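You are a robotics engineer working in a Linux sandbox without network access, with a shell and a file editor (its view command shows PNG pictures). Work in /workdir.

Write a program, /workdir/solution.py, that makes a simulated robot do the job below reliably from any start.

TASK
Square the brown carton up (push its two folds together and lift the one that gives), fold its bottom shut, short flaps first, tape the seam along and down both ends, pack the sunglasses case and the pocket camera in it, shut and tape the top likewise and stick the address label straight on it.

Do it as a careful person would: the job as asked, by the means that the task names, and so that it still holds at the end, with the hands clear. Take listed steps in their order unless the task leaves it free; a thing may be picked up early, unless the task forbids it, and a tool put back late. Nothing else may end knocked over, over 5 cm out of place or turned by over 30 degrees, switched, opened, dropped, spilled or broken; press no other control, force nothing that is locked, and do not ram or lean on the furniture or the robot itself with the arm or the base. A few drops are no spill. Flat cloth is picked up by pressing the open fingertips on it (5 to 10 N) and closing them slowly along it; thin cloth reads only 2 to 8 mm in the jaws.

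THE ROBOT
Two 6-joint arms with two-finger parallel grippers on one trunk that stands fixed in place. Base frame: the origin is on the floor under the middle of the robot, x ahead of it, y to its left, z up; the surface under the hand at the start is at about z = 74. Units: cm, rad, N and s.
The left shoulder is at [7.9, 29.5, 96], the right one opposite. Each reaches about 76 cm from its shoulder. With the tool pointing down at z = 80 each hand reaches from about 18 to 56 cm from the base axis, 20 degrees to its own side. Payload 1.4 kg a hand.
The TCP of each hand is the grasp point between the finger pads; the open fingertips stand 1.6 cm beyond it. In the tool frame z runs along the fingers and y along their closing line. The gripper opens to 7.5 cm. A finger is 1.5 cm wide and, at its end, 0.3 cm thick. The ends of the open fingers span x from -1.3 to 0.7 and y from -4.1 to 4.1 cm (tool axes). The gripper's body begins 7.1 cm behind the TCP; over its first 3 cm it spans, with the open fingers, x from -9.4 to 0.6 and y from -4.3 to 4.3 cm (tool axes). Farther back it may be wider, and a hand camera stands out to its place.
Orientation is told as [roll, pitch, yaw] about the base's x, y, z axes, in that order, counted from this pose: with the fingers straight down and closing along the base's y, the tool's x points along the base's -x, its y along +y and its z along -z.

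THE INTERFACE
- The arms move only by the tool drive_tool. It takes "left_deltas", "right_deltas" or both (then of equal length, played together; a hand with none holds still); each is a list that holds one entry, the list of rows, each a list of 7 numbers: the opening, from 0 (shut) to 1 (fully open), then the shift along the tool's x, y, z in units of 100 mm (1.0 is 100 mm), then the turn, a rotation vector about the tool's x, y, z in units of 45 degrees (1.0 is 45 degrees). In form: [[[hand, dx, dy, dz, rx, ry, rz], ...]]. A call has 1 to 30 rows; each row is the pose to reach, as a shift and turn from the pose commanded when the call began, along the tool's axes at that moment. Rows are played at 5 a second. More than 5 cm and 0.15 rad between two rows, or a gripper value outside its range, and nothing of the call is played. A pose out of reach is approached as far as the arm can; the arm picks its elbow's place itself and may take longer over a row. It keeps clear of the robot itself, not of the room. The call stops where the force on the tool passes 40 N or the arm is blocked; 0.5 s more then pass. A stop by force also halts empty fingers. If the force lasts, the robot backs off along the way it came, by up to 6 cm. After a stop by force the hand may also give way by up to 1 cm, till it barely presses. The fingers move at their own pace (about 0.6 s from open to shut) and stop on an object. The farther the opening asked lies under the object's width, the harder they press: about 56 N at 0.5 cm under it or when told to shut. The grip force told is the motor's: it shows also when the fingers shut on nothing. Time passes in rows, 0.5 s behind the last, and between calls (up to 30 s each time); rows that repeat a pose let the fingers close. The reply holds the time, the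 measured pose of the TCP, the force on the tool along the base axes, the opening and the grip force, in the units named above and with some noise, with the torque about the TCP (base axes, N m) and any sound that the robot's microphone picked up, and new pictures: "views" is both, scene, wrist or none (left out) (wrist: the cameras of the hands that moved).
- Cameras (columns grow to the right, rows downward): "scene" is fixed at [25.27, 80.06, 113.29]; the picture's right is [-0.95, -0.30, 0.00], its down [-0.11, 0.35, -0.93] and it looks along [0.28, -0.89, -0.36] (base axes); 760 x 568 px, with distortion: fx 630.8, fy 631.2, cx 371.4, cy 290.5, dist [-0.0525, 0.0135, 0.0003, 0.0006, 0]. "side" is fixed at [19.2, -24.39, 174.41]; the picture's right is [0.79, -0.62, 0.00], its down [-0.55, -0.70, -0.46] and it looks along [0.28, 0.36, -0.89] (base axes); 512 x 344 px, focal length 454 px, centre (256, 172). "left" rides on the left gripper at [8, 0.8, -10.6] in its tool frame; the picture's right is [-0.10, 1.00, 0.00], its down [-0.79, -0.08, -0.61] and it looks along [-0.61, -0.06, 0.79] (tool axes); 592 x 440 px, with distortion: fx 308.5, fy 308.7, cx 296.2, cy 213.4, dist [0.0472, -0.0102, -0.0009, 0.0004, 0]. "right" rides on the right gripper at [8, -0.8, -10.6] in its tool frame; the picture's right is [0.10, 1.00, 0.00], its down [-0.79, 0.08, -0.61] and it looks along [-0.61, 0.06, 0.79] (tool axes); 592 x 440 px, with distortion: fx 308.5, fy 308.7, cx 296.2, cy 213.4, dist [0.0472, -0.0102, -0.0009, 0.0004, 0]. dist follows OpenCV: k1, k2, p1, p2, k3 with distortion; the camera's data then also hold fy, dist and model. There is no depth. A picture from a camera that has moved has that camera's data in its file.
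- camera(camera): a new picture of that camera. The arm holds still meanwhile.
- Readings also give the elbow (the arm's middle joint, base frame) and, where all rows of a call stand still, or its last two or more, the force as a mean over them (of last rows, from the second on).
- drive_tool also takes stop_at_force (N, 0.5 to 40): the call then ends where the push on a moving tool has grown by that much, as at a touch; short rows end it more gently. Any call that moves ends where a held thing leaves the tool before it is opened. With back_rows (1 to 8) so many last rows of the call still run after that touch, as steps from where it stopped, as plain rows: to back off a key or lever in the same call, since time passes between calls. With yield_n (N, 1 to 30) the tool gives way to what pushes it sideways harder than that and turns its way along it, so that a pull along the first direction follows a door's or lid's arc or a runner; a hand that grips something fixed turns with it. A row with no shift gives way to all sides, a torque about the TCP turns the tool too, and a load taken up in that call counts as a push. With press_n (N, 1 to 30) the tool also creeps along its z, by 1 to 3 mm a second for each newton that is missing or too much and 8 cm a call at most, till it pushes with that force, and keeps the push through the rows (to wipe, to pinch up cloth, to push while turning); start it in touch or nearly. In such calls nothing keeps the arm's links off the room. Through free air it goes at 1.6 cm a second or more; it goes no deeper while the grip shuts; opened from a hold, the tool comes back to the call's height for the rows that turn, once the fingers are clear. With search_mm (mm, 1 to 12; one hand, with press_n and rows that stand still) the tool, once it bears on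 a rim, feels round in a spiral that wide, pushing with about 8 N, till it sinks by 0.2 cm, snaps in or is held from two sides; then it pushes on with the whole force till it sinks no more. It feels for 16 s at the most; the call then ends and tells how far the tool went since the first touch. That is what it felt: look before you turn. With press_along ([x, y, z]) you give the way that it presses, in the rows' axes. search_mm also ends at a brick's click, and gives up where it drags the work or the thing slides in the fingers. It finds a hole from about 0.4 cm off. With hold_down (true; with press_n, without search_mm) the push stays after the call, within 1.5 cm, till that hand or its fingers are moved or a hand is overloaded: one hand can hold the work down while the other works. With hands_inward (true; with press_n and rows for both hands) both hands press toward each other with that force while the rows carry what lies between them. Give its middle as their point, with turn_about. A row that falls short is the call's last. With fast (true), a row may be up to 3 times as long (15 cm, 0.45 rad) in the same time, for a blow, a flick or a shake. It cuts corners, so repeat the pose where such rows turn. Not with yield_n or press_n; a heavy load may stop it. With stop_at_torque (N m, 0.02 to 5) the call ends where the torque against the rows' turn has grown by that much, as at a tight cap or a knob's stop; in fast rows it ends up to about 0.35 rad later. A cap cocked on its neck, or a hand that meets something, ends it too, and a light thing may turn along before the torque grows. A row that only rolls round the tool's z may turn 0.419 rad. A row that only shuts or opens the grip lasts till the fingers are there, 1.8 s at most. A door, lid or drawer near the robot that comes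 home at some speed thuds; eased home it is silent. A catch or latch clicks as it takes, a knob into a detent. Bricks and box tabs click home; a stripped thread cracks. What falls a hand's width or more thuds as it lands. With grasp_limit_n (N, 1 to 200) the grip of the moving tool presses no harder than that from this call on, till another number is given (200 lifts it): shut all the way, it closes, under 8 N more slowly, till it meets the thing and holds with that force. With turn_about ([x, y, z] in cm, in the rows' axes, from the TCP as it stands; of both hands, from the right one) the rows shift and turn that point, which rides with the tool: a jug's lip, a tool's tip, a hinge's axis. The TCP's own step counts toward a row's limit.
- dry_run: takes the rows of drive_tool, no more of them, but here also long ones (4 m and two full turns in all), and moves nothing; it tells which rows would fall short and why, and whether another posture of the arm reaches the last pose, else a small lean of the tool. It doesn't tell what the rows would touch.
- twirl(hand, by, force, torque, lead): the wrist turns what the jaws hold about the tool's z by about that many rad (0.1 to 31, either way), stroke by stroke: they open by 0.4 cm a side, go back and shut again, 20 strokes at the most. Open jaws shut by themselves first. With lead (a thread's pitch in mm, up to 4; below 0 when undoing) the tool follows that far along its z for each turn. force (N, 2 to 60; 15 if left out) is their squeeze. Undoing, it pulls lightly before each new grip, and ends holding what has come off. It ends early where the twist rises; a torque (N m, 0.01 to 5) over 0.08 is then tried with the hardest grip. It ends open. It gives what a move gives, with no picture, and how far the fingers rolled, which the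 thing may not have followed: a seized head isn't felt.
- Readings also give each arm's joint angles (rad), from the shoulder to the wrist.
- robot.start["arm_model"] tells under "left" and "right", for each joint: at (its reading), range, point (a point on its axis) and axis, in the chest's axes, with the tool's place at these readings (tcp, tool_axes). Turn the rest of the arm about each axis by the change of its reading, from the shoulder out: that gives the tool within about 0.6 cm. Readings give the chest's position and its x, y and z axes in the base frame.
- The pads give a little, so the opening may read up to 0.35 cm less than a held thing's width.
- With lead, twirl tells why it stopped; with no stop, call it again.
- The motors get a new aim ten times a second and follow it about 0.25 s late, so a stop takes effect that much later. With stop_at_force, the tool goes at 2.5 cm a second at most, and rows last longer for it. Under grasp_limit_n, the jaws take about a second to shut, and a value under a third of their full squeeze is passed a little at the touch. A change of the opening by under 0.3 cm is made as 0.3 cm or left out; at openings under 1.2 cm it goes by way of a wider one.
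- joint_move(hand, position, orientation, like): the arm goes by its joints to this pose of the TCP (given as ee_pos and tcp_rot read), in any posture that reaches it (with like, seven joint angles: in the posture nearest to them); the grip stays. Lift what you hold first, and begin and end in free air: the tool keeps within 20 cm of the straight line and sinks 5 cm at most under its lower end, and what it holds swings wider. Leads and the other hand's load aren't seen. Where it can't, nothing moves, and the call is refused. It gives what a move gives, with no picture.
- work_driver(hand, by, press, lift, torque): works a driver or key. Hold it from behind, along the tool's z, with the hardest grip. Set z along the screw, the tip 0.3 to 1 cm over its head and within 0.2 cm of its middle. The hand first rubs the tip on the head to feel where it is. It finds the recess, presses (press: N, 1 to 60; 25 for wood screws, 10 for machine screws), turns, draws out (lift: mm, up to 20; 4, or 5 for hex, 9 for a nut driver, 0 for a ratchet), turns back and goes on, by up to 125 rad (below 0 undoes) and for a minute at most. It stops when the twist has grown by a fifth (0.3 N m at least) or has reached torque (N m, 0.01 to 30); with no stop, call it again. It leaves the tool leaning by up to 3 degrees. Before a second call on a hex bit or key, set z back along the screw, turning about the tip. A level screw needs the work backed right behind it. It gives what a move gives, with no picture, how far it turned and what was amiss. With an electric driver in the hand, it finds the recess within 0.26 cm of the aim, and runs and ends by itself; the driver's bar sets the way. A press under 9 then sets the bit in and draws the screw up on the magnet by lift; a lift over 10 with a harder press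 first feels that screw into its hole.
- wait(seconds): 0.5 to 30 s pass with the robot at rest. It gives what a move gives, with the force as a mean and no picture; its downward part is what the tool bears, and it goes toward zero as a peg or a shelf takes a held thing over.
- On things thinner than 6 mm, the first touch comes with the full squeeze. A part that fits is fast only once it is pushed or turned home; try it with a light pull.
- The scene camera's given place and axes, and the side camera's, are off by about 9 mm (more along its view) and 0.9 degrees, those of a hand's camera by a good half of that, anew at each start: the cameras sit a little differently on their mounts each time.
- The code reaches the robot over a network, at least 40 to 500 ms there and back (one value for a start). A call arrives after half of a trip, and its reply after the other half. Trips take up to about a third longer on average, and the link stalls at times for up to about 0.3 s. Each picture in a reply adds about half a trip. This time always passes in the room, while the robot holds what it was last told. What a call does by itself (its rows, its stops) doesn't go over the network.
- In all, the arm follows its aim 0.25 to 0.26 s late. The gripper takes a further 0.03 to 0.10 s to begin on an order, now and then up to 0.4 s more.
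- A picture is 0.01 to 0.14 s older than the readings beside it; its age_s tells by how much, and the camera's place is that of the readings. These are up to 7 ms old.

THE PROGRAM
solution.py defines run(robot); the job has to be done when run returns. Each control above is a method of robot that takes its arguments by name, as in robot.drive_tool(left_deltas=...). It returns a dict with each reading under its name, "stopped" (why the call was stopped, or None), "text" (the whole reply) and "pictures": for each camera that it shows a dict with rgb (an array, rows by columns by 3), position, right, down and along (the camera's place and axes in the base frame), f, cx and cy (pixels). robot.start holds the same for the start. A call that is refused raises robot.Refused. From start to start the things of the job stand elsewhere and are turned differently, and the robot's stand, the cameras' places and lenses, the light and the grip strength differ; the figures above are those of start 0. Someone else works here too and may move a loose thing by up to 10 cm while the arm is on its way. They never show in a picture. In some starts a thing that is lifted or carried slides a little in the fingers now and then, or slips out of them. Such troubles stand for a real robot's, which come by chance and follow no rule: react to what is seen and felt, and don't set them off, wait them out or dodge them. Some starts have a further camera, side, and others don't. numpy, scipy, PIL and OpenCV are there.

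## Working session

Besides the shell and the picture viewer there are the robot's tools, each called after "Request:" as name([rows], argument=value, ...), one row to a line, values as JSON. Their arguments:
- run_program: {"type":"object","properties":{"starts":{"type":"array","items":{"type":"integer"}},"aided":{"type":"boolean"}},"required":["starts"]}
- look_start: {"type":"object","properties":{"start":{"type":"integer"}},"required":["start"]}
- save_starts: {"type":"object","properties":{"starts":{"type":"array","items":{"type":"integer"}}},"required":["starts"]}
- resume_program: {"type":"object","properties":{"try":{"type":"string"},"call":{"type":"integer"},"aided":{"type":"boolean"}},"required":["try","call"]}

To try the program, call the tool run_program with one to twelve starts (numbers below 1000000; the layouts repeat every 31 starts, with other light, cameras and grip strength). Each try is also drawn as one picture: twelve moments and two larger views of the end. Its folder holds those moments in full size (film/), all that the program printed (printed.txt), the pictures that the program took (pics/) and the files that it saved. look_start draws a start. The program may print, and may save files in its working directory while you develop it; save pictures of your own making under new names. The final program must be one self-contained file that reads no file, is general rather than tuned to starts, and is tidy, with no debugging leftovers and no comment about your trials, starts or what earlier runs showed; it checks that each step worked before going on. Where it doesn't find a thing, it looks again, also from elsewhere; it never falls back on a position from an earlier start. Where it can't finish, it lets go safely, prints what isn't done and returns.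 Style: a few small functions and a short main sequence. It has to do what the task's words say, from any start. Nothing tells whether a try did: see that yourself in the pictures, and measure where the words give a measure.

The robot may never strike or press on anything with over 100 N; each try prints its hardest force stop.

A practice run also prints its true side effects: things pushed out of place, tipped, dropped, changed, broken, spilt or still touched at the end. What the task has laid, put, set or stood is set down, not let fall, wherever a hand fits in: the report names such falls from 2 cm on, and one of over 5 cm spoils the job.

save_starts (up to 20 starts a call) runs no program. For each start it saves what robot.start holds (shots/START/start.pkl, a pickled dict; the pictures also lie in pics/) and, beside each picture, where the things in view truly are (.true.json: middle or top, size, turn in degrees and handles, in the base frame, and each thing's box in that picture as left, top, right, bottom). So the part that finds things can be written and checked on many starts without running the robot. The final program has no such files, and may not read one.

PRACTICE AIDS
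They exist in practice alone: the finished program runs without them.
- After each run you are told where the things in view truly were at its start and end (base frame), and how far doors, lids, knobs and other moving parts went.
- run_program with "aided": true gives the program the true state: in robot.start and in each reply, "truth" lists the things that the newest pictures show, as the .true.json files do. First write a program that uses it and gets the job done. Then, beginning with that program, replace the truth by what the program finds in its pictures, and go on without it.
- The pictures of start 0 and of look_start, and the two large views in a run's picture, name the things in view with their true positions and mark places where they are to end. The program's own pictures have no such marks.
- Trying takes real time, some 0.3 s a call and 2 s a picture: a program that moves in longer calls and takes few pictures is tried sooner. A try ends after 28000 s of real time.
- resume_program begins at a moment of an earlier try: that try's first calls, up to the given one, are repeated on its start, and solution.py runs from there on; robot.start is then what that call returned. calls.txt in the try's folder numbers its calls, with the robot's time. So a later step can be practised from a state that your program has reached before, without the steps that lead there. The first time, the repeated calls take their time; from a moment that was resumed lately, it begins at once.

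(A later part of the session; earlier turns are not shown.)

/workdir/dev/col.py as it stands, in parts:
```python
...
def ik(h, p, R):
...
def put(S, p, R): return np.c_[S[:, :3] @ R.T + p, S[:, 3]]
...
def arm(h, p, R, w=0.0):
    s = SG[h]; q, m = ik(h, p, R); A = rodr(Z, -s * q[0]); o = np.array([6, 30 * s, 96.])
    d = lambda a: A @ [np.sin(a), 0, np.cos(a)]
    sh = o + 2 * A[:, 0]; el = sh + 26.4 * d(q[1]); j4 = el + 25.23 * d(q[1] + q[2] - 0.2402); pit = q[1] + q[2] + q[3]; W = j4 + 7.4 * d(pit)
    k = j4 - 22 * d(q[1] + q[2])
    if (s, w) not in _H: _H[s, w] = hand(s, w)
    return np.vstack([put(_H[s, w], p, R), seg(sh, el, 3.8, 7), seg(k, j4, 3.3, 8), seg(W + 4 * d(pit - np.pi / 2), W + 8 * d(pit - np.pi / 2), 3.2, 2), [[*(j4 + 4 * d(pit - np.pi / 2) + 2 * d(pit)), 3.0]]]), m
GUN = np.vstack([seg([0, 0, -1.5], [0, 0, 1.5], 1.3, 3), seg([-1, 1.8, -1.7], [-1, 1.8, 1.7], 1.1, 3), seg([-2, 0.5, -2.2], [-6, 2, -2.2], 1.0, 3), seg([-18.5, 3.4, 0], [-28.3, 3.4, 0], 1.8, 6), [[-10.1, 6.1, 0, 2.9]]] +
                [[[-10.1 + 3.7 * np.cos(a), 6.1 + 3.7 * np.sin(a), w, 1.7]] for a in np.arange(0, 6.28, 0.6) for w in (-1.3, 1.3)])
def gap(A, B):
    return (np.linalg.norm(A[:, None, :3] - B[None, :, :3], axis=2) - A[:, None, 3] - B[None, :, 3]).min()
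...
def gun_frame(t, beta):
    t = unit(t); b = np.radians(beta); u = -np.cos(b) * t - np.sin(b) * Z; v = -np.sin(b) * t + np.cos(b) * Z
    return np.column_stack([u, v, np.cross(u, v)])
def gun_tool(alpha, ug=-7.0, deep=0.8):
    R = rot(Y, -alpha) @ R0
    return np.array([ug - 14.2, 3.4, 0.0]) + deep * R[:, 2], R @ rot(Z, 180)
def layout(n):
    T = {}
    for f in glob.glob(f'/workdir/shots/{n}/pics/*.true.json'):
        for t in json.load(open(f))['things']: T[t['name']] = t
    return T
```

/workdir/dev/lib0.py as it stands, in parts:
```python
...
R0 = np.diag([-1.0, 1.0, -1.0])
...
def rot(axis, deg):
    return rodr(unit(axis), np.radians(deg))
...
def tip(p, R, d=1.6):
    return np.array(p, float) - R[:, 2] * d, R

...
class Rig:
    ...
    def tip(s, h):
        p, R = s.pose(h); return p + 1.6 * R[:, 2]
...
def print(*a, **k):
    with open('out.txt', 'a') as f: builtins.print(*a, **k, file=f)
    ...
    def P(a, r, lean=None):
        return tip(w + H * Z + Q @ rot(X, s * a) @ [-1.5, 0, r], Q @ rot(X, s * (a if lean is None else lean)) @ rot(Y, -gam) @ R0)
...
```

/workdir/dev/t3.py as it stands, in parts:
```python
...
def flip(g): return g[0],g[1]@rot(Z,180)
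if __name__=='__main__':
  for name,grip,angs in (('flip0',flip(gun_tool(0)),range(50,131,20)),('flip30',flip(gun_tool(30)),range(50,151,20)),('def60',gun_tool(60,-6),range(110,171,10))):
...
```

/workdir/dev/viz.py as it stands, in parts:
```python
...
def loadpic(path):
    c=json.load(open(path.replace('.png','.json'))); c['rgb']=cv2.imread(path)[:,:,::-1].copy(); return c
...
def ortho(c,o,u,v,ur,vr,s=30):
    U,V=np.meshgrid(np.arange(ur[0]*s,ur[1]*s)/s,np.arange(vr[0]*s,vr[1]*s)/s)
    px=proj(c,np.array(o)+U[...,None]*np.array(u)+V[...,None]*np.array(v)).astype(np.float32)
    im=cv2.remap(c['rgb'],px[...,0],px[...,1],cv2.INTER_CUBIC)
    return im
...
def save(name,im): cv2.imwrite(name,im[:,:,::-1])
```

View /workdir/start0/pics/000_scene.png

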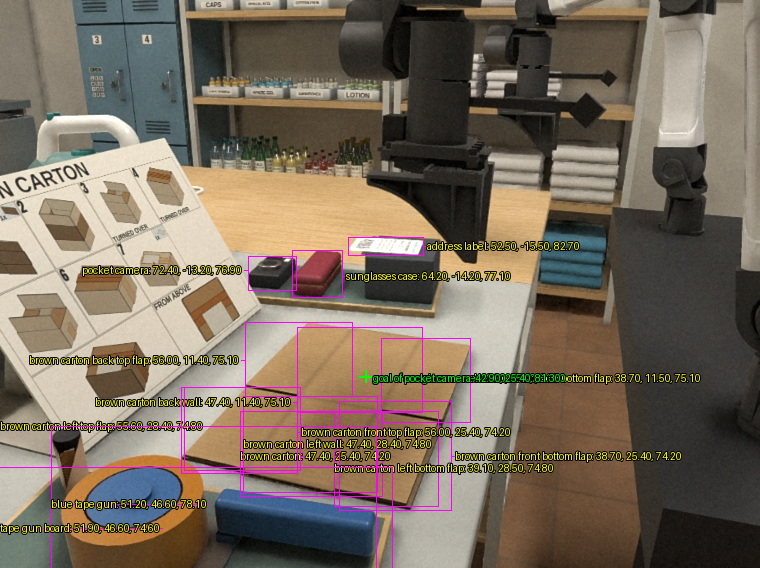

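View /workdir/start0/pics/000_side.png

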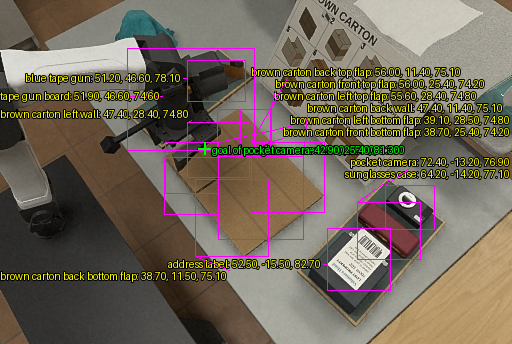

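```bash
cd /workdir; ls runs/036_start15 runs/036_start15/pics runs/036_start15/film; cat dev/viz.py dev/mont.py; python3 - <<'E'
import json
d=json.load(open('shots/15/pics/000_side.true.json'))
for t in d['things']: print(t)
E
```

```text
runs/036_start15:
calls.txt
film
film.png
out.txt
pics
printed.txt
replies.pkl
solution.py
state.txt

runs/036_start15/film:
00_0s.png
01_18s.png
02_38s.png
03_56s.png
04_75s.png
05_94s.png
06_114s.png
07_136s.png
08_161s.png
09_194s.png
10_228s.png
11_267s.png

runs/036_start15/pics:
153_side.json
153_side.png
163_side.json
163_side.png
170_side.json
170_side.png
import json,pickle,numpy as np,cv2
from lib0 import *
def loadpic(path):
    c=json.load(open(path.replace('.png','.json'))); c['rgb']=cv2.imread(path)[:,:,::-1].copy(); return c
def proj(c,P):
    P=np.asarray(P,float); d=P-np.array(c['position'])
    z=d@np.array(c['along']); x=d@np.array(c['right'])/z; y=d@np.array(c['down'])/z
    k=c.get('dist',[0]*5); r2=x*x+y*y; f=1+k[0]*r2+k[1]*r2*r2
    xd=x*f+2*k[2]*x*y+k[3]*(r2+2*x*x); yd=y*f+k[2]*(r2+2*y*y)+2*k[3]*x*y
    return np.stack([c['f']*xd+c['cx'],c.get('fy',c['f'])*yd+c['cy']],-1)
def ortho(c,o,u,v,ur,vr,s=30):
    U,V=np.meshgrid(np.arange(ur[0]*s,ur[1]*s)/s,np.arange(vr[0]*s,vr[1]*s)/s)
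    px=proj(c,np.array(o)+U[...,None]*np.array(u)+V[...,None]*np.array(v)).astype(np.float32)
    im=cv2.remap(c['rgb'],px[...,0],px[...,1],cv2.INTER_CUBIC)
    return im
def grid(im,ur,vr,s=30,d=2):
    o=im.copy()
    for a in range(int(np.ceil(ur[0]/d))*d,ur[1],d):
        cv2.line(o,(int((a-ur[0])*s),0),(int((a-ur[0])*s),im.shape[0]),(255,0,0) if a==0 else (0,255,255),1)
    for a in range(int(np.ceil(vr[0]/d))*d,vr[1],d):
        cv2.line(o,(0,int((a-vr[0])*s)),(im.shape[1],int((a-vr[0])*s)),(255,0,0) if a==0 else (0,255,255),1)
    im=cv2.addWeighted(im,0.7,o,0.3,0)
    for a in range(int(np.ceil(ur[0]/d))*d,ur[1],d): cv2.putText(im,str(a),(int((a-ur[0])*s),12),0,0.4,(255,255,0),1)
    for a in range(int(np.ceil(vr[0]/d))*d,vr[1],d): cv2.putText(im,str(a),(0,int((a-vr[0])*s)),0,0.4,(255,255,0),1)
    return im
def gam(im,g=0.6): return (255*(im/255.)**g).astype(np.uint8)
def save(name,im): cv2.imwrite(name,im[:,:,::-1])
import sys,glob
from PIL import Image,ImageDraw
# usage: mont.py out cols width files...
out,cols,w=sys.argv[1],int(sys.argv[2]),int(sys.argv[3]); fs=sys.argv[4:]
h=int(w*0.747); rows=(len(fs)+cols-1)//cols
W=Image.new('RGB',(cols*w,rows*h))
for i,f in enumerate(fs):
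    im=Image.open(f).convert('RGB'); s=min(w/im.width,h/im.height); im=im.resize((int(im.width*s),int(im.height*s)),Image.LANCZOS)
    ImageDraw.Draw(im).text((4,4),f.split('/')[-1],fill=(255,255,0))
    W.paste(im,((i%cols)*w,(i//cols)*h))
W.save(out,quality=90)
{'name': 'brown carton', 'centre': [42.8, 9.9, 74.2], 'size': [20.0, 10.1, 0.4], 'yaw': -93.0, 'tilt': 0, 'foot_top_z': [74.0, 74.3]}
{'name': 'sunglasses case', 'centre': [49.8, -32.9, 77.1], 'size': [14.0, 5.2, 3.8], 'yaw': -105.0, 'tilt': 0, 'foot_top_z': [75.2, 79.0], 'box': [260, 222, 288, 274]}
{'name': 'brown carton inside', 'top': [38.3, 10.2, 81.3], 'size': [18.8, 12.8], 'yaw': -93.0}
{'name': 'pocket camera', 'centre': [41.8, -30.8, 76.9], 'size': [9.6, 5.6, 3.4], 'yaw': -105.0, 'tilt': 0, 'foot_top_z': [75.2, 78.6], 'box': [233, 222, 259, 259]}
{'name': 'address label', 'centre': [61.2, -35.8, 82.7], 'size': [7.6, 11.4, 0.0], 'yaw': -105.0, 'tilt': 0, 'foot_top_z': [82.6, 82.8], 'box': [294, 239, 342, 278]}
{'name': 'brown carton left bottom flap', 'centre': [34.7, 13.3, 74.8], 'handles': [[31.9, 11.3, 74.9]], 'moves': 'turns', 'axis': [-0.05, -1.0, 0.03], 'pivot': [38.2, 13.2, 74.8], 'now': 0.0, 'shut_open': [90.0, 0.0], 'box': [208, 78, 232, 118]}
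{'name': 'brown carton front bottom flap', 'centre': [34.1, 10.4, 74.2], 'handles': [[31.6, 13.7, 74.2]], 'moves': 'turns', 'axis': [0.05, 1.0, 0.0], 'pivot': [37.7, 10.2, 74.2], 'now': 0.0, 'shut_open': [90.0, 0.0], 'box': [207, 78, 230, 120]}
{'name': 'brown carton left wall', 'centre': [42.9, 12.9, 74.8], 'moves': 'turns', 'axis': [-1.0, 0.05, 0.0], 'pivot': [42.6, 6.0, 74.9], 'now': 2.0, 'shut_open': [90.0, 0.0], 'box': [231, 77, 263, 120]}
{'name': 'brown carton back bottom flap', 'centre': [33.5, -3.6, 75.1], 'handles': [[30.6, -6.7, 75.1]], 'moves': 'turns', 'axis': [-0.05, -1.0, 0.0], 'pivot': [37.0, -3.8, 75.1], 'now': 0.0, 'shut_open': [90.0, 0.0], 'box': [204, 119, 230, 182]}
{'name': 'brown carton back wall', 'centre': [42.1, -4.0, 75.1], 'moves': 'turns', 'axis': [-1.0, 0.05, 0.0], 'pivot': [41.6, -14.0, 74.9], 'now': 178.0, 'shut_open': [90.0, 0.0], 'box': [227, 119, 263, 184]}
{'name': 'brown carton right bottom flap', 'centre': [33.7, -6.6, 74.4], 'handles': [[31.1, -4.3, 74.3]], 'moves': 'turns', 'axis': [0.05, 1.0, -0.03], 'pivot': [37.3, -6.8, 74.4], 'now': -0.0, 'shut_open': [90.0, 0.0]}
{'name': 'brown carton left top flap', 'centre': [51.2, 12.5, 74.8], 'handles': [[53.9, 12.4, 74.8]], 'moves': 'turns', 'axis': [0.05, 1.0, -0.03], 'pivot': [47.6, 12.7, 74.8], 'now': 0.0, 'shut_open': [90.0, 0.0], 'box': [262, 79, 285, 120]}
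{'name': 'brown carton right wall', 'centre': [41.9, -7.1, 74.4], 'moves': 'turns', 'axis': [-1.0, 0.05, 0.0], 'pivot': [42.3, 0.0, 74.3], 'now': 2.0, 'shut_open': [90.0, 0.0]}
{'name': 'brown carton front top flap', 'centre': [51.4, 9.5, 74.2], 'handles': [[54.1, 9.4, 74.2]], 'moves': 'turns', 'axis': [-0.05, -1.0, 0.0], 'pivot': [47.8, 9.7, 74.2], 'now': 0.0, 'shut_open': [90.0, 0.0], 'box': [263, 80, 286, 121]}
{'name': 'brown carton back top flap', 'centre': [50.7, -4.5, 75.1], 'handles': [[53.4, -4.6, 75.1]], 'moves': 'turns', 'axis': [0.05, 1.0, 0.0], 'pivot': [47.1, -4.3, 75.1], 'now': 0.0, 'shut_open': [90.0, 0.0], 'box': [261, 121, 286, 184]}
{'name': 'blue tape gun', 'centre': [45.5, 31.2, 78.1], 'size': [30.7, 12.5, 5.8], 'yaw': 4.0, 'tilt': 0, 'foot_top_z': [75.2, 81.0], 'handles': [[36.3, 28.9, 78.1]], 'box': [241, 15, 306, 58]}
```

```bash
cd /workdir/dev; python3 - <<'E'
from col import *
names=set()
for n in range(31):
    T=layout(n); names|=set(T)
    if 'brown carton' in T: c=np.array(T['brown carton']['centre']); yaw=T['brown carton']['yaw']+90
    else:
        w=T['brown carton back wall']; yaw=np.degrees(np.arctan2(-w['axis'][1],-w['axis'][0])); c=np.array(w['centre'])+rot(Z,yaw)@[0,14,0]
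    Q=rot(Z,yaw); o=f"{n:2d} c{c[:2].round(0)} yaw{yaw:4.0f} "
    for k in ('blue tape gun','pocket camera','sunglasses case','address label'):
        if k in T: o+=f" {k.split()[-1][:3]}{((np.array(T[k]['centre'])-c)@Q)[:2].round(0)}{np.array(T[k]['centre'])[:2].round(0)}y{(T[k]['yaw']+(0 if 'gun' in k else 90)):.0f}"
    print(' '.join(o.replace('.','').split()).replace('[ ','['))
print([n for n in names if 'carton' not in n])
E
```

```text
0 c[47 25] yaw 0 gun[4 21][51 47]y6 cam[25 -39][72 -13]y186 cas[17 -40][64 -14]y186 lab[5 -41][52 -16]y186
1 c[46 15] yaw 7 cam[-22 -37][29 -24]y-8 cas[-14 -39][38 -25]y-8 lab[-2 -42][49 -27]y-8
2 c[42 11] yaw 18 cam[-21 -36][33 -29]y-7 cas[-14 -39][41 -30]y-7 lab[-3 -44][53 -32]y-7
3 c[43 20] yaw -9 gun[-1 21][46 41]y0 cam[-1 -41][35 -20]y-5 cas[7 -40][44 -21]y-5 lab[19 -39][55 -22]y-5
4 c[48 30] yaw 6 gun[6 22][52 52]y-3 cam[-13 -40][40 -11]y-2 cas[-5 -41][48 -11]y-2 lab[7 -43][60 -12]y-2
5 c[46 18] yaw -9 cam[16 -32][57 -16]y196 cas[8 -35][49 -18]y196 lab[-2 -40][38 -21]y196
6 c[51 10] yaw -8 gun[-10 21][44 33]y4 cam[-14 -43][31 -30]y4 cas[-6 -41][39 -30]y4 lab[5 -39][51 -29]y5
7 c[50 10] yaw -1 cam[-8 -37][42 -27]y-3 cas[1 -37][50 -27]y-3 lab[12 -37][62 -28]y-3
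8 c[53 27] yaw -19 gun[-6 20][54 47]y-1 cam[2 -41][42 -12]y2 cas[10 -38][50 -12]y2 lab[21 -33][62 -12]y2
9 c[48 15] yaw 5 gun[-1 23][45 38]y3 cam[15 -44][66 -28]y172 cas[7 -43][58 -27]y172 lab[-5 -40][46 -25]y172
10 c[53 25] yaw 11 cam[-3 -32][57 -7]y-89 cas[-4 -40][57 -15]y-89 lab[-6 -51][57 -27]y-89
11 c[53 22] yaw 0 cam[3 -33][56 -11]y267 cas[3 -41][56 -19]y267 lab[2 -53][55 -31]y267
12 c[52 21] yaw 2 cam[-16 -35][38 -14]y-28 cas[-8 -39][45 -18]y-28 lab[2 -45][55 -23]y-28
13 c[47 27] yaw 18 cam[-21 -51][43 -28]y51 cas[-14 -46][48 -22]y51 lab[-4 -40][55 -13]y51
14 c[52 16] yaw -1 gun[-3 20][49 36]y-3 cam[-9 -34][42 -18]y-3 cas[-1 -34][50 -18]y-3 lab[11 -34][62 -19]y-3
15 c[43 10] yaw -3 gun[2 21][46 31]y4 cam[1 -41][42 -31]y-15 cas[9 -42][50 -33]y-15 lab[21 -45][61 -36]y-15
16 c[47 10] yaw 0 cam[-13 -55][34 -45]y78 cas[-11 -47][36 -37]y78 lab[-8 -36][38 -25]y78
17 c[50 20] yaw -2 cam[-10 -56][38 -36]y62 cas[-6 -49][41 -28]y62 lab[-1 -38][47 -18]y62
18 c[52 15] yaw -5 cam[0 -58][47 -42]y99 cas[-2 -50][46 -34]y99 lab[-4 -38][44 -22]y99
19 c[40 15] yaw -6 cam[4 -31][41 -16]y-82 cas[6 -39][42 -24]y-82 lab[9 -50][44 -36]y-82
20 c[46 12] yaw 12 gun[0 21][42 34]y1 cam[-16 -39][39 -28]y1 cas[-7 -40][48 -28]y1 lab[4 -42][59 -28]y1
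21 c[48 28] yaw 5 gun[3 20][49 48]y-2 cam[-5 -44][47 -17]y-14 cas[3 -47][55 -19]y-14 lab[14 -51][66 -22]y-14
22 c[38 17] yaw -19 cam[23 -31][49 -20]y204 cas[17 -36][42 -23]y204 lab[8 -44][31 -28]y204
23 c[51 27] yaw 10 cam[6 -44][65 -15]y194 cas[-2 -44][57 -17]y194 lab[-14 -45][45 -20]y194
24 c[41 20] yaw -3 cam[18 -38][57 -19]y206 cas[11 -42][49 -22]y206 lab[1 -48][39 -28]y206
25 c[42 10] yaw -1 cam[19 -38][61 -28]y181 cas[11 -38][52 -28]y181 lab[-1 -38][41 -28]y181
26 c[41 21] yaw -4 cam[-3 -34][35 -13]y-62 cas[1 -41][39 -20]y-62 lab[8 -51][45 -31]y-62
27 c[46 20] yaw 0 cam[-16 -36][31 -17]y-17 cas[-8 -39][38 -19]y-17 lab[4 -42][50 -22]y-17
28 c[44 16] yaw 0 cam[-15 -36][29 -20]y-3 cas[-7 -36][38 -20]y-3 lab[5 -37][49 -20]y-3
29 c[38 21] yaw 32 cam[-32 -35][29 -26]y15 cas[-24 -37][37 -24]y15 lab[-13 -41][49 -20]y15
30 c[52 10] yaw -5 gun[-2 20][52 30]y-1 cam[-2 -39][47 -29]y2 cas[7 -38][55 -28]y2 lab[18 -37][67 -28]y2
['tape gun board', 'lost property board', 'blue tape gun', 'sunglasses case', 'address label', 'label feeder', 'pocket camera']
```

```bash
cd /workdir; python3 dev/mont.py tmp/m.jpg 4 500 $(for n in 0 1 3 6 9 12 15 20 22 25 28 30; do echo shots/$n/pics/000_side.png; done)
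```

```text
(no output)
```

View /workdir/tmp/m.jpg

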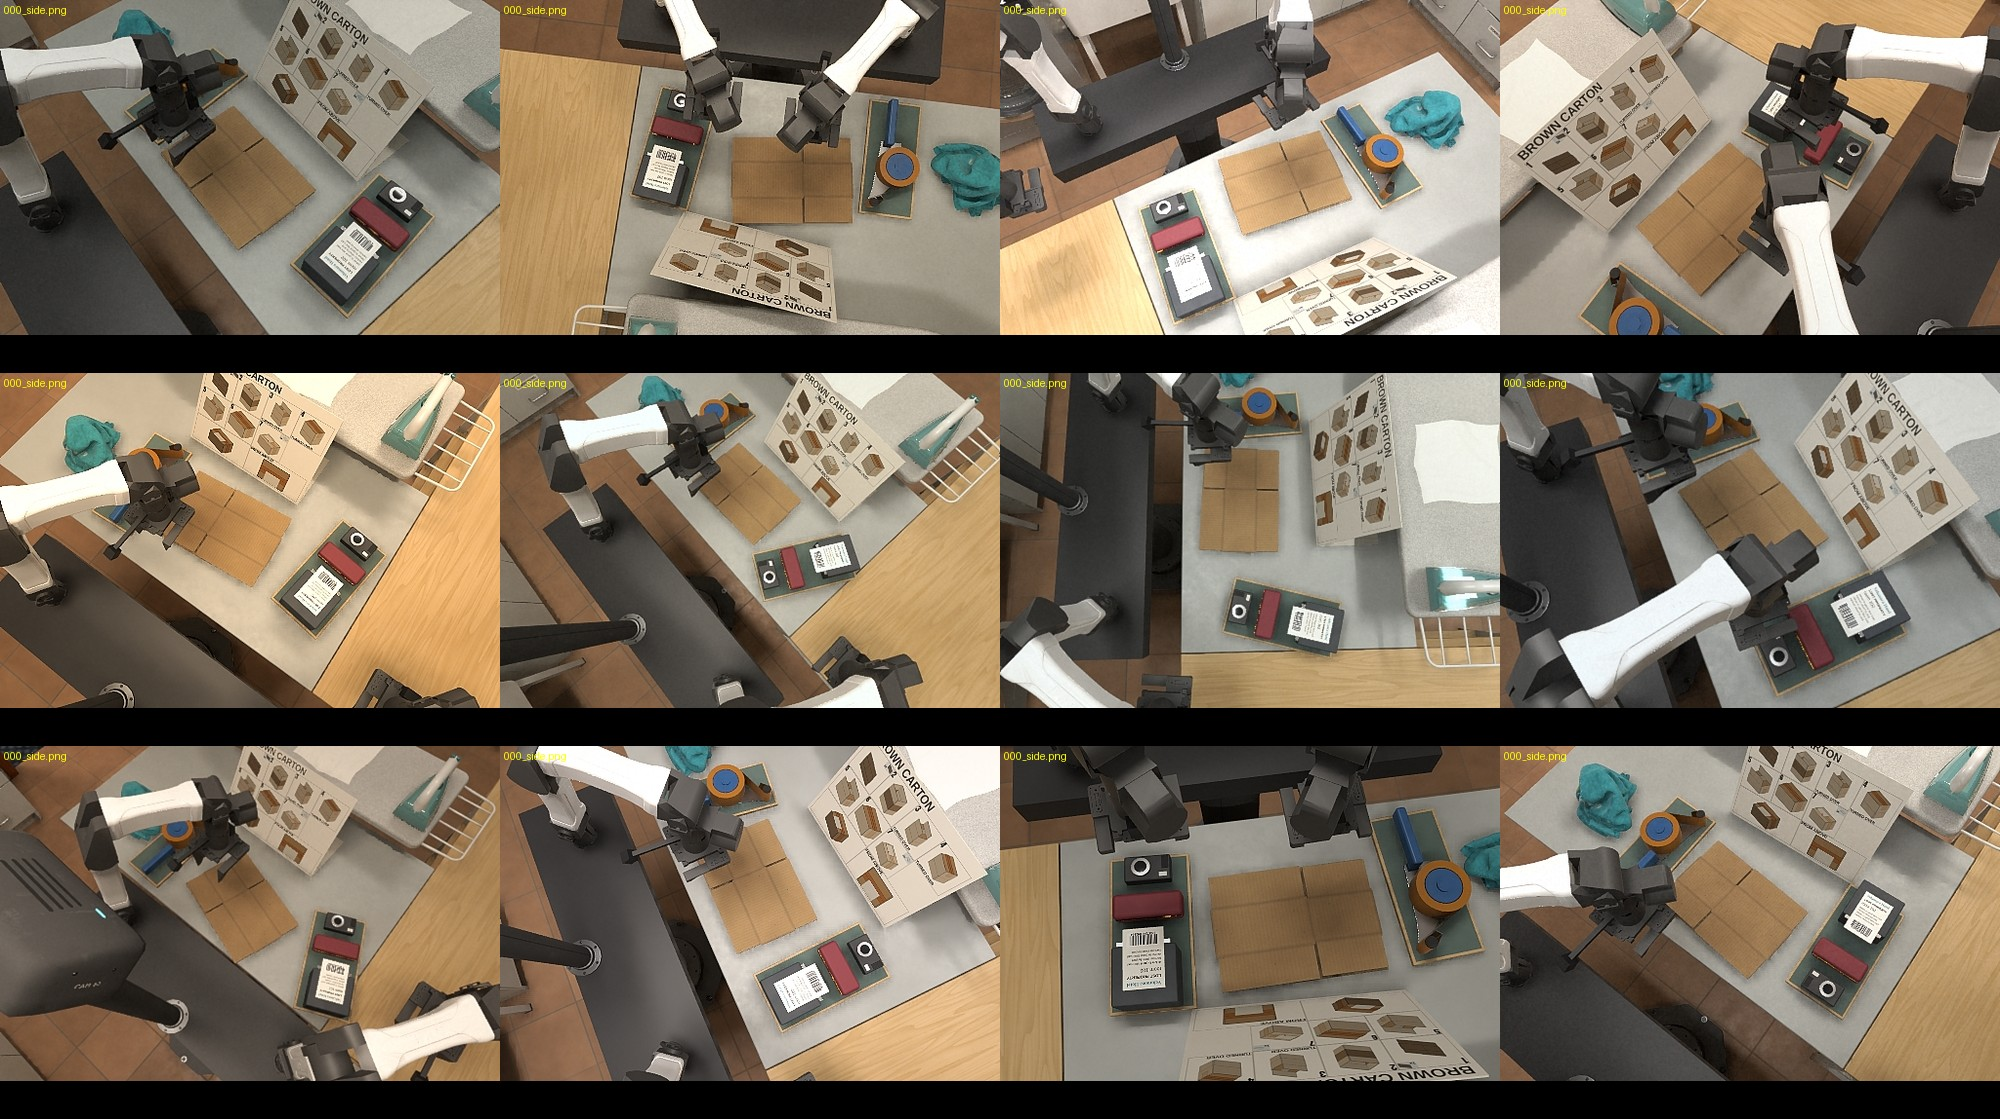

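```bash
cd /workdir/dev; cat >> col.py <<'E'
def scene(n):
    T = layout(n)
    if 'brown carton' in T: c = np.array(T['brown carton']['centre']); yaw = T['brown carton']['yaw'] + 90
    else:
        w = T['brown carton back wall']; yaw = np.degrees(np.arctan2(-w['axis'][1], -w['axis'][0])); c = np.array(w['centre']) + rot(Z, yaw) @ [0, 14, 0]
    c[2] = 0; Q = rot(Z, yaw); P = lambda k: np.array([*T[k]['centre'][:2], 0.])
    A = rot(Z, T['sunglasses case']['yaw'] + 90); a = A[:, 0]
    B = {'tray': (P('sunglasses case') + 3.5 * a + 74.6 * Z, A, np.array([16.5, 8.5, 0.6])), 'case': (P('sunglasses case') + 77.1 * Z, A, np.array([2.6, 7, 1.9])),
         'cam': (P('pocket camera') + 76.9 * Z, A, np.array([2.8, 4.8, 1.7])), 'feeder': (P('address label') + 1.2 * a + 79 * Z, A, np.array([7.2, 6, 3.8]))}
    return dict(c=c, Q=Q, yaw=yaw, B=B, T=T)
E
python3 - <<'E'
from col import *
for n in range(31):
    T=layout(n)
    for k in ('tape gun board','lost property board','label feeder'):
        if k in T and n<8: print(n,T[k]['name'],T[k]['centre'],T[k]['size'],T[k]['yaw'], T['address label']['centre'] if 'feeder' in k else T['sunglasses case']['centre'])
PATH=[(-11.5,-4.5,80),(-11.2,0.3,75),(-8,1.15,70),(-2,1.15,62),(9,1.15,40),(11.3,-4.5,30),(11.3,-4.5,56),(-14,5,75),(14,5,50)]
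def gunm(c,tdeg,al,ug):
    t=rot(Z,tdeg)[:,0]; gp,gR=gun_tool(al,ug); m=9
    for H in (91.55,84.95):
        for s,z,b in PATH:
            G=gun_frame(t,b); q,mm=ik('left',c+s*t+(H+z)*Z+G@gp,G@gR); m=min(m,mm)
    return m
for al,ug in ((0,-7),(0,-5),(15,-6),(-15,-7),(30,-6)):
    print('alpha',al,'ug',ug)
    for c in ((36,-2),(36,8),(42,-2),(42,8),(42,16),(48,0),(48,8),(48,16)):
        print(c,' '.join(f"{t}:{gunm(np.array([*c,0.]),t,al,ug):5.2f}" for t in (0,15,30,45,60,75,90)))
E
```

```text
0 tape gun board [51.9, 46.6, 74.6] [15.0, 33.0, 1.2] -84.0 [64.2, -14.2, 77.1]
1 lost property board [42.0, -25.8, 74.6] [17.0, 33.0, 1.2] -98.0 [37.5, -25.2, 77.1]
1 label feeder [51.8, -27.1, 78.9] [12.0, 11.8, 7.5] -98.0 [49.2, -26.7, 82.7]
2 lost property board [45.9, -31.0, 74.6] [17.0, 33.0, 1.2] -97.0 [41.4, -30.4, 77.1]
2 label feeder [55.7, -32.2, 78.9] [12.0, 11.8, 7.5] -97.0 [53.1, -31.9, 82.7]
3 tape gun board [46.2, 41.0, 74.6] [15.0, 33.0, 1.2] -90.0 [43.6, -20.8, 77.1]
5 label feeder [35.1, -22.2, 78.9] [12.0, 11.8, 7.5] 106.0 [37.6, -21.4, 82.7]
6 lost property board [43.6, -29.5, 74.6] [17.0, 33.0, 1.2] -85.0 [39.1, -29.9, 77.1]
6 label feeder [53.5, -28.7, 78.9] [12.0, 11.8, 7.5] -85.0 [50.9, -28.9, 82.7]
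7 lost property board [54.9, -27.3, 74.6] [17.0, 33.0, 1.2] -93.0 [50.4, -27.0, 77.1]
7 label feeder [64.8, -27.8, 78.9] [12.0, 11.8, 7.5] -93.0 [62.2, -27.7, 82.7]
alpha 0 ug -7
(36, -2) 0:-0.38 15: 0.20 30: 0.48 45: 0.37 60: 0.15 75:-0.07 90:-0.39
(36, 8) 0:-0.20 15: 0.20 30: 0.22 45: 0.30 60: 0.21 75: 0.00 90:-0.25
(42, -2) 0:-0.91 15:-0.33 30: 0.32 45: 0.53 60: 0.29 75: 0.07 90:-0.15
(42, 8) 0:-0.75 15:-0.26 30: 0.31 45: 0.42 60: 0.35 75: 0.13 90:-0.09
(42, 16) 0:-2.19 15:-0.32 30: 0.18 45: 0.26 60: 0.34 75: 0.23 90: 0.02
(48, 0) 0:-1.44 15:-0.85 30:-0.21 45: 0.48 60: 0.45 75: 0.22 90: 0.00
(48, 8) 0:-1.34 15:-0.81 30:-0.23 45: 0.41 60: 0.50 75: 0.27 90: 0.04
(48, 16) 0:-2.79 15:-0.86 30:-0.35 45: 0.24 60: 0.50 75: 0.35 90: 0.13
alpha 0 ug -5
(36, -2) 0:-0.20 15: 0.37 30: 0.44 45: 0.30 60: 0.08 75:-0.17 90:-0.58
(36, 8) 0:-0.02 15: 0.14 30: 0.16 45: 0.25 60: 0.13 75:-0.09 90:-0.42
(42, -2) 0:-0.74 15:-0.16 30: 0.48 45: 0.47 60: 0.23 75: 0.01 90:-0.24
(42, 8) 0:-0.57 15:-0.08 30: 0.31 45: 0.38 60: 0.28 75: 0.06 90:-0.19
(42, 16) 0:-2.01 15:-0.14 30: 0.19 45: 0.20 60: 0.29 75: 0.16 90:-0.07
(48, 0) 0:-1.27 15:-0.69 30:-0.05 45: 0.55 60: 0.40 75: 0.16 90:-0.06
(48, 8) 0:-1.15 15:-0.64 30:-0.06 45: 0.50 60: 0.44 75: 0.20 90:-0.02
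(48, 16) 0:-2.60 15:-0.69 30:-0.18 45: 0.39 60: 0.47 75: 0.29 90: 0.06
alpha 15 ug -6
(36, -2) 0:-1.29 15:-0.45 30: 0.28 45: 0.49 60: 0.54 75: 0.33 90:-0.05
(36, 8) 0:-1.73 15:-0.71 30: 0.10 45: 0.28 60: 0.40 75: 0.41 90: 0.11
(42, -2) 0:-1.95 15:-0.99 30:-0.23 45: 0.49 60: 0.66 75: 0.42 90: 0.13
(42, 8) 0:-2.33 15:-1.23 30:-0.38 45: 0.31 60: 0.45 75: 0.55 90: 0.30
(42, 16) 0:-2.41 15:-1.82 30:-0.76 45: 0.04 60: 0.30 75: 0.43 90: 0.43
(48, 0) 0:-2.71 15:-1.55 30:-0.76 45:-0.01 60: 0.65 75: 0.46 90: 0.07
(48, 8) 0:-2.94 15:-1.81 30:-0.88 45:-0.13 60: 0.49 75: 0.64 90: 0.40
(48, 16) 0:-3.00 15:-2.38 30:-1.21 45:-0.39 60: 0.33 75: 0.51 90: 0.52
alpha -15 ug -7
(36, -2) 0:-0.19 15:-0.05 30:-0.01 45: 0.00 60:-0.19 75:-0.49 90:-1.08
(36, 8) 0:-0.69 15:-0.16 30:-0.03 45:-0.06 60:-0.17 75:-0.42 90:-0.95
(42, -2) 0:-0.54 15:-0.04 30: 0.03 45: 0.07 60:-0.02 75:-0.26 90:-0.58
(42, 8) 0:-0.71 15:-0.22 30:-0.06 45:-0.02 60:-0.03 75:-0.22 90:-0.53
(42, 16) 0:-2.34 15:-0.62 30:-0.16 45:-0.04 60:-0.05 75:-0.14 90:-0.39
(48, 0) 0:-1.09 15:-0.45 30: 0.06 45: 0.11 60: 0.15 75:-0.08 90:-0.33
(48, 8) 0:-1.01 15:-0.43 30:-0.04 45: 0.02 60: 0.06 75:-0.05 90:-0.30
(48, 16) 0:-2.44 15:-0.53 30:-0.16 45:-0.04 60:-0.00 75: 0.01 90:-0.21
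alpha 30 ug -6
(36, -2) 0:-2.25 15:-1.34 30:-0.52 45: 0.25 60: 0.46 75: 0.21 90:-0.17
(36, 8) 0:-2.16 15:-1.56 30:-0.78 45:-0.03 60: 0.28 75: 0.36 90: 0.36
(42, -2) 0:-2.84 15:-1.95 30:-1.03 45:-0.22 60: 0.35 75: 0.05 90:-0.31
(42, 8) 0:-2.74 15:-2.14 30:-1.28 45:-0.47 60: 0.30 75: 0.43 90: 0.32
(42, 16) 0:-2.72 15:-2.28 30:-1.65 45:-0.84 60:-0.08 75: 0.30 90: 0.39
(48, 0) 0:-3.41 15:-2.60 30:-1.58 45:-0.74 60: 0.07 75:-0.05 90:-0.39
(48, 8) 0:-3.34 15:-2.73 30:-1.84 45:-0.93 60:-0.13 75: 0.38 90: 0.08
(48, 16) 0:-3.31 15:-2.86 30:-2.19 45:-1.27 60:-0.46 75: 0.31 90: 0.46
```

```bash
cd /workdir/dev; cat > t5.py <<'E'
from col import *
import itertools
def left(c,t,H,s,z,b,al=0,ug=-6):
    G=gun_frame(t,b); gp,gR=gun_tool(al,ug); r=c+s*t+(H+z)*Z
    A,m=arm('left',r+G@gp,G@gR,2.0); return np.vstack([A,put(GUN,r,G)])
def holder(c,tdeg,H,s,az,lam,flip,w=7.2):
    # tool leans by lam, its tip pointing toward azimuth tdeg+az
    R=rot(Z,tdeg+az)@rot(Y,-lam)@R0@rot(Z,180*flip); t=rot(Z,tdeg)[:,0]
    return tip(c+s*t+H*Z,R)
if __name__=='__main__':
  for c in ((36,-2),(36,8),(42,-2),(42,8),(42,14),(48,0),(48,8),(48,12)):
    c=np.array([*c,0.]); o=str(c[:2])
    for td in (30,45,60):
        t=rot(Z,td)[:,0]; best=(-9,)
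        L={H:np.vstack([left(c,t,H,*p) for p in ((-11.5,-4.5,80),(-11.2,0.3,78),(-7,1.15,78),(-3,1.15,78))]) for H in (91.55,84.95)}
        for s,az,lam,fl in itertools.product((3,6),(40,50,60,120,130),(25,35,45),(0,)):
            mm=9; gg=99
            for H in L:
                A,m=arm('right',*holder(c,td,H,s,az,lam,fl),7.2); mm=min(mm,m)
                if m>0: gg=min(gg,gap(A,L[H]))
            sc=min(mm*10,gg)
            if sc>best[0]: best=(round(sc,1),s,az,lam,fl,round(mm,2),round(gg,1))
        o+=f" | t{td} "+' '.join(str(float(x)).replace('.0','') for x in best)
    print(o)
E
python3 t5.py
```

```text
[36. -2.] | t30 0.8 6 60 35 0 0.71 0.8 | t45 0 6 60 45 0 0.63 0 | t60 -1.6 3 40 45 0 0.81 -1.6
[36.  8.] | t30 0.8 6 50 35 0 0.48 0.8 | t45 0.7 6 60 35 0 0.13 0.7 | t60 -0.7 6 50 45 0 0.29 -0.7
[42. -2.] | t30 0.8 6 60 35 0 0.4 0.8 | t45 0 6 60 45 0 0.3 0 | t60 -1.8 3 50 45 0 0.36 -1.8
[42.  8.] | t30 0.5 6 50 35 0 06 0.5 | t45 0 6 50 45 0 0.14 0 | t60 -1.6 3 40 45 0 0.33 -1.6
[42. 14.] | t30 0.4 6 40 45 0 0.21 0.4 | t45 -0 6 40 45 0 -0 0.4 | t60 -1.6 3 40 45 0 01 -1.6
[48.  0.] | t30 0.4 6 40 45 0 0.48 0.4 | t45 -0.6 6 50 45 0 -02 -0.6 | t60 -2.3 3 50 35 0 -0.23 99
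[48.  8.] | t30 0.4 6 40 45 0 0.11 0.4 | t45 -1.2 6 40 45 0 -0.12 -0.7 | t60 -1.7 3 40 45 0 -0.16 -1.7
[48. 12.] | t30 -1 6 40 45 0 -0.1 0.4 | t45 -1.6 3 40 45 0 -05 -1.6 | t60 -3.5 3 40 45 0 -0.35 99
```

```bash
cd /workdir/dev; python3 - <<'E'
from t5 import *
c=np.array([42,4,0.]); td=45; t=rot(Z,td)[:,0]; Q=rot(Z,td); H=91.55
for s,az,lam in ((6,50,35),(6,60,35),(7,50,38)):
  for p in ((-11.5,-4.5,80),(-7,1.15,78),(-3,1.15,78),(-3,1.15,90)):
    L=left(c,t,H,*p); A,m=arm('right',*holder(c,td,H,s,az,lam,0),7.2)
    D=np.linalg.norm(A[:,None,:3]-L[None,:,:3],axis=2)-A[:,None,3]-L[None,:,3]; i,j=np.unravel_index(D.argmin(),D.shape)
    print(s,az,lam,p,D.min().round(1),round(m,2),i,((A[i,:3]-c-H*Z)@Q).round(1),A[i,3],j,((L[j,:3]-c-H*Z)@Q).round(1),L[j,3])
E
```

```text
6 50 35 (-11.5, -4.5, 80) -1.4 0.07 61 [-10.3  -3.7  24.4] 3.3 82 [-9.9 -0.  24. ] 1.8
6 50 35 (-7, 1.15, 78) -1.0 0.07 62 [-7.2 -4.1 24.4] 3.3 20 [-7.1 -1.6 22.7] 0.7
6 50 35 (-3, 1.15, 78) -0.5 0.07 63 [-4.1 -4.5 24.4] 3.3 20 [-3.1 -1.6 22.7] 0.7
6 50 35 (-3, 1.15, 90) -0.9 0.07 62 [-7.2 -4.1 24.4] 3.3 79 [-6.4  0.  23.6] 1.8
6 60 35 (-11.5, -4.5, 80) -0.8 -0.11 61 [-9.5 -4.2 22.7] 3.3 81 [-10.3  -0.   22. ] 1.8
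6 60 35 (-7, 1.15, 78) -1.0 -0.11 62 [-6.4 -4.7 23.2] 3.3 14 [-7.2 -1.9 22.2] 0.7
6 60 35 (-3, 1.15, 78) -0.5 -0.11 63 [-3.3 -5.1 23.7] 3.3 14 [-3.2 -1.9 22.2] 0.7
6 60 35 (-3, 1.15, 90) -0.8 -0.11 61 [-9.5 -4.2 22.7] 3.3 14 [-7.6 -1.9 21.7] 0.7
7 50 38 (-11.5, -4.5, 80) -0.9 0.06 61 [-10.1  -4.2  23.9] 3.3 82 [-9.9 -0.  24. ] 1.8
7 50 38 (-7, 1.15, 78) -0.8 0.06 62 [-7.  -4.6 23.9] 3.3 14 [-7.2 -1.9 22.2] 0.7
7 50 38 (-3, 1.15, 78) -0.3 0.06 63 [-3.9 -5.1 23.9] 3.3 14 [-3.2 -1.9 22.2] 0.7
7 50 38 (-3, 1.15, 90) -0.5 0.06 62 [-7.  -4.6 23.9] 3.3 20 [-7.6 -1.6 22.3] 0.7
```

```bash
cd /workdir/dev; python3 - <<'E'
from viz import *
ims=[]
for n in (0,4,8,10,11,12,13,21,23,29,14,18):
    c=loadpic(f'../shots/{n}/pics/000_side.png'); s=6
    im=ortho(c,[0,0,74],[0,-1,0],[-1,0,0],(-50,35),(-85,-15),s)
    for x in range(20,85,10): cv2.line(im,(0,(85-x)*s),(im.shape[1],(85-x)*s),(255,255,0),1); cv2.putText(im,str(x),(0,(85-x)*s),0,0.4,(255,0,0),1)
    for y in range(-30,50,10): cv2.line(im,((50-y)*s,0),((50-y)*s,im.shape[0]),(255,255,0) if y else (255,0,0),1)
    cv2.putText(im,str(n),(30,25),0,0.9,(255,0,255),2); ims.append(im)
save('../tmp/m.jpg',np.vstack([np.hstack(ims[i:i+4]) for i in (0,4,8)]))
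E
```

```text
(no output)
```

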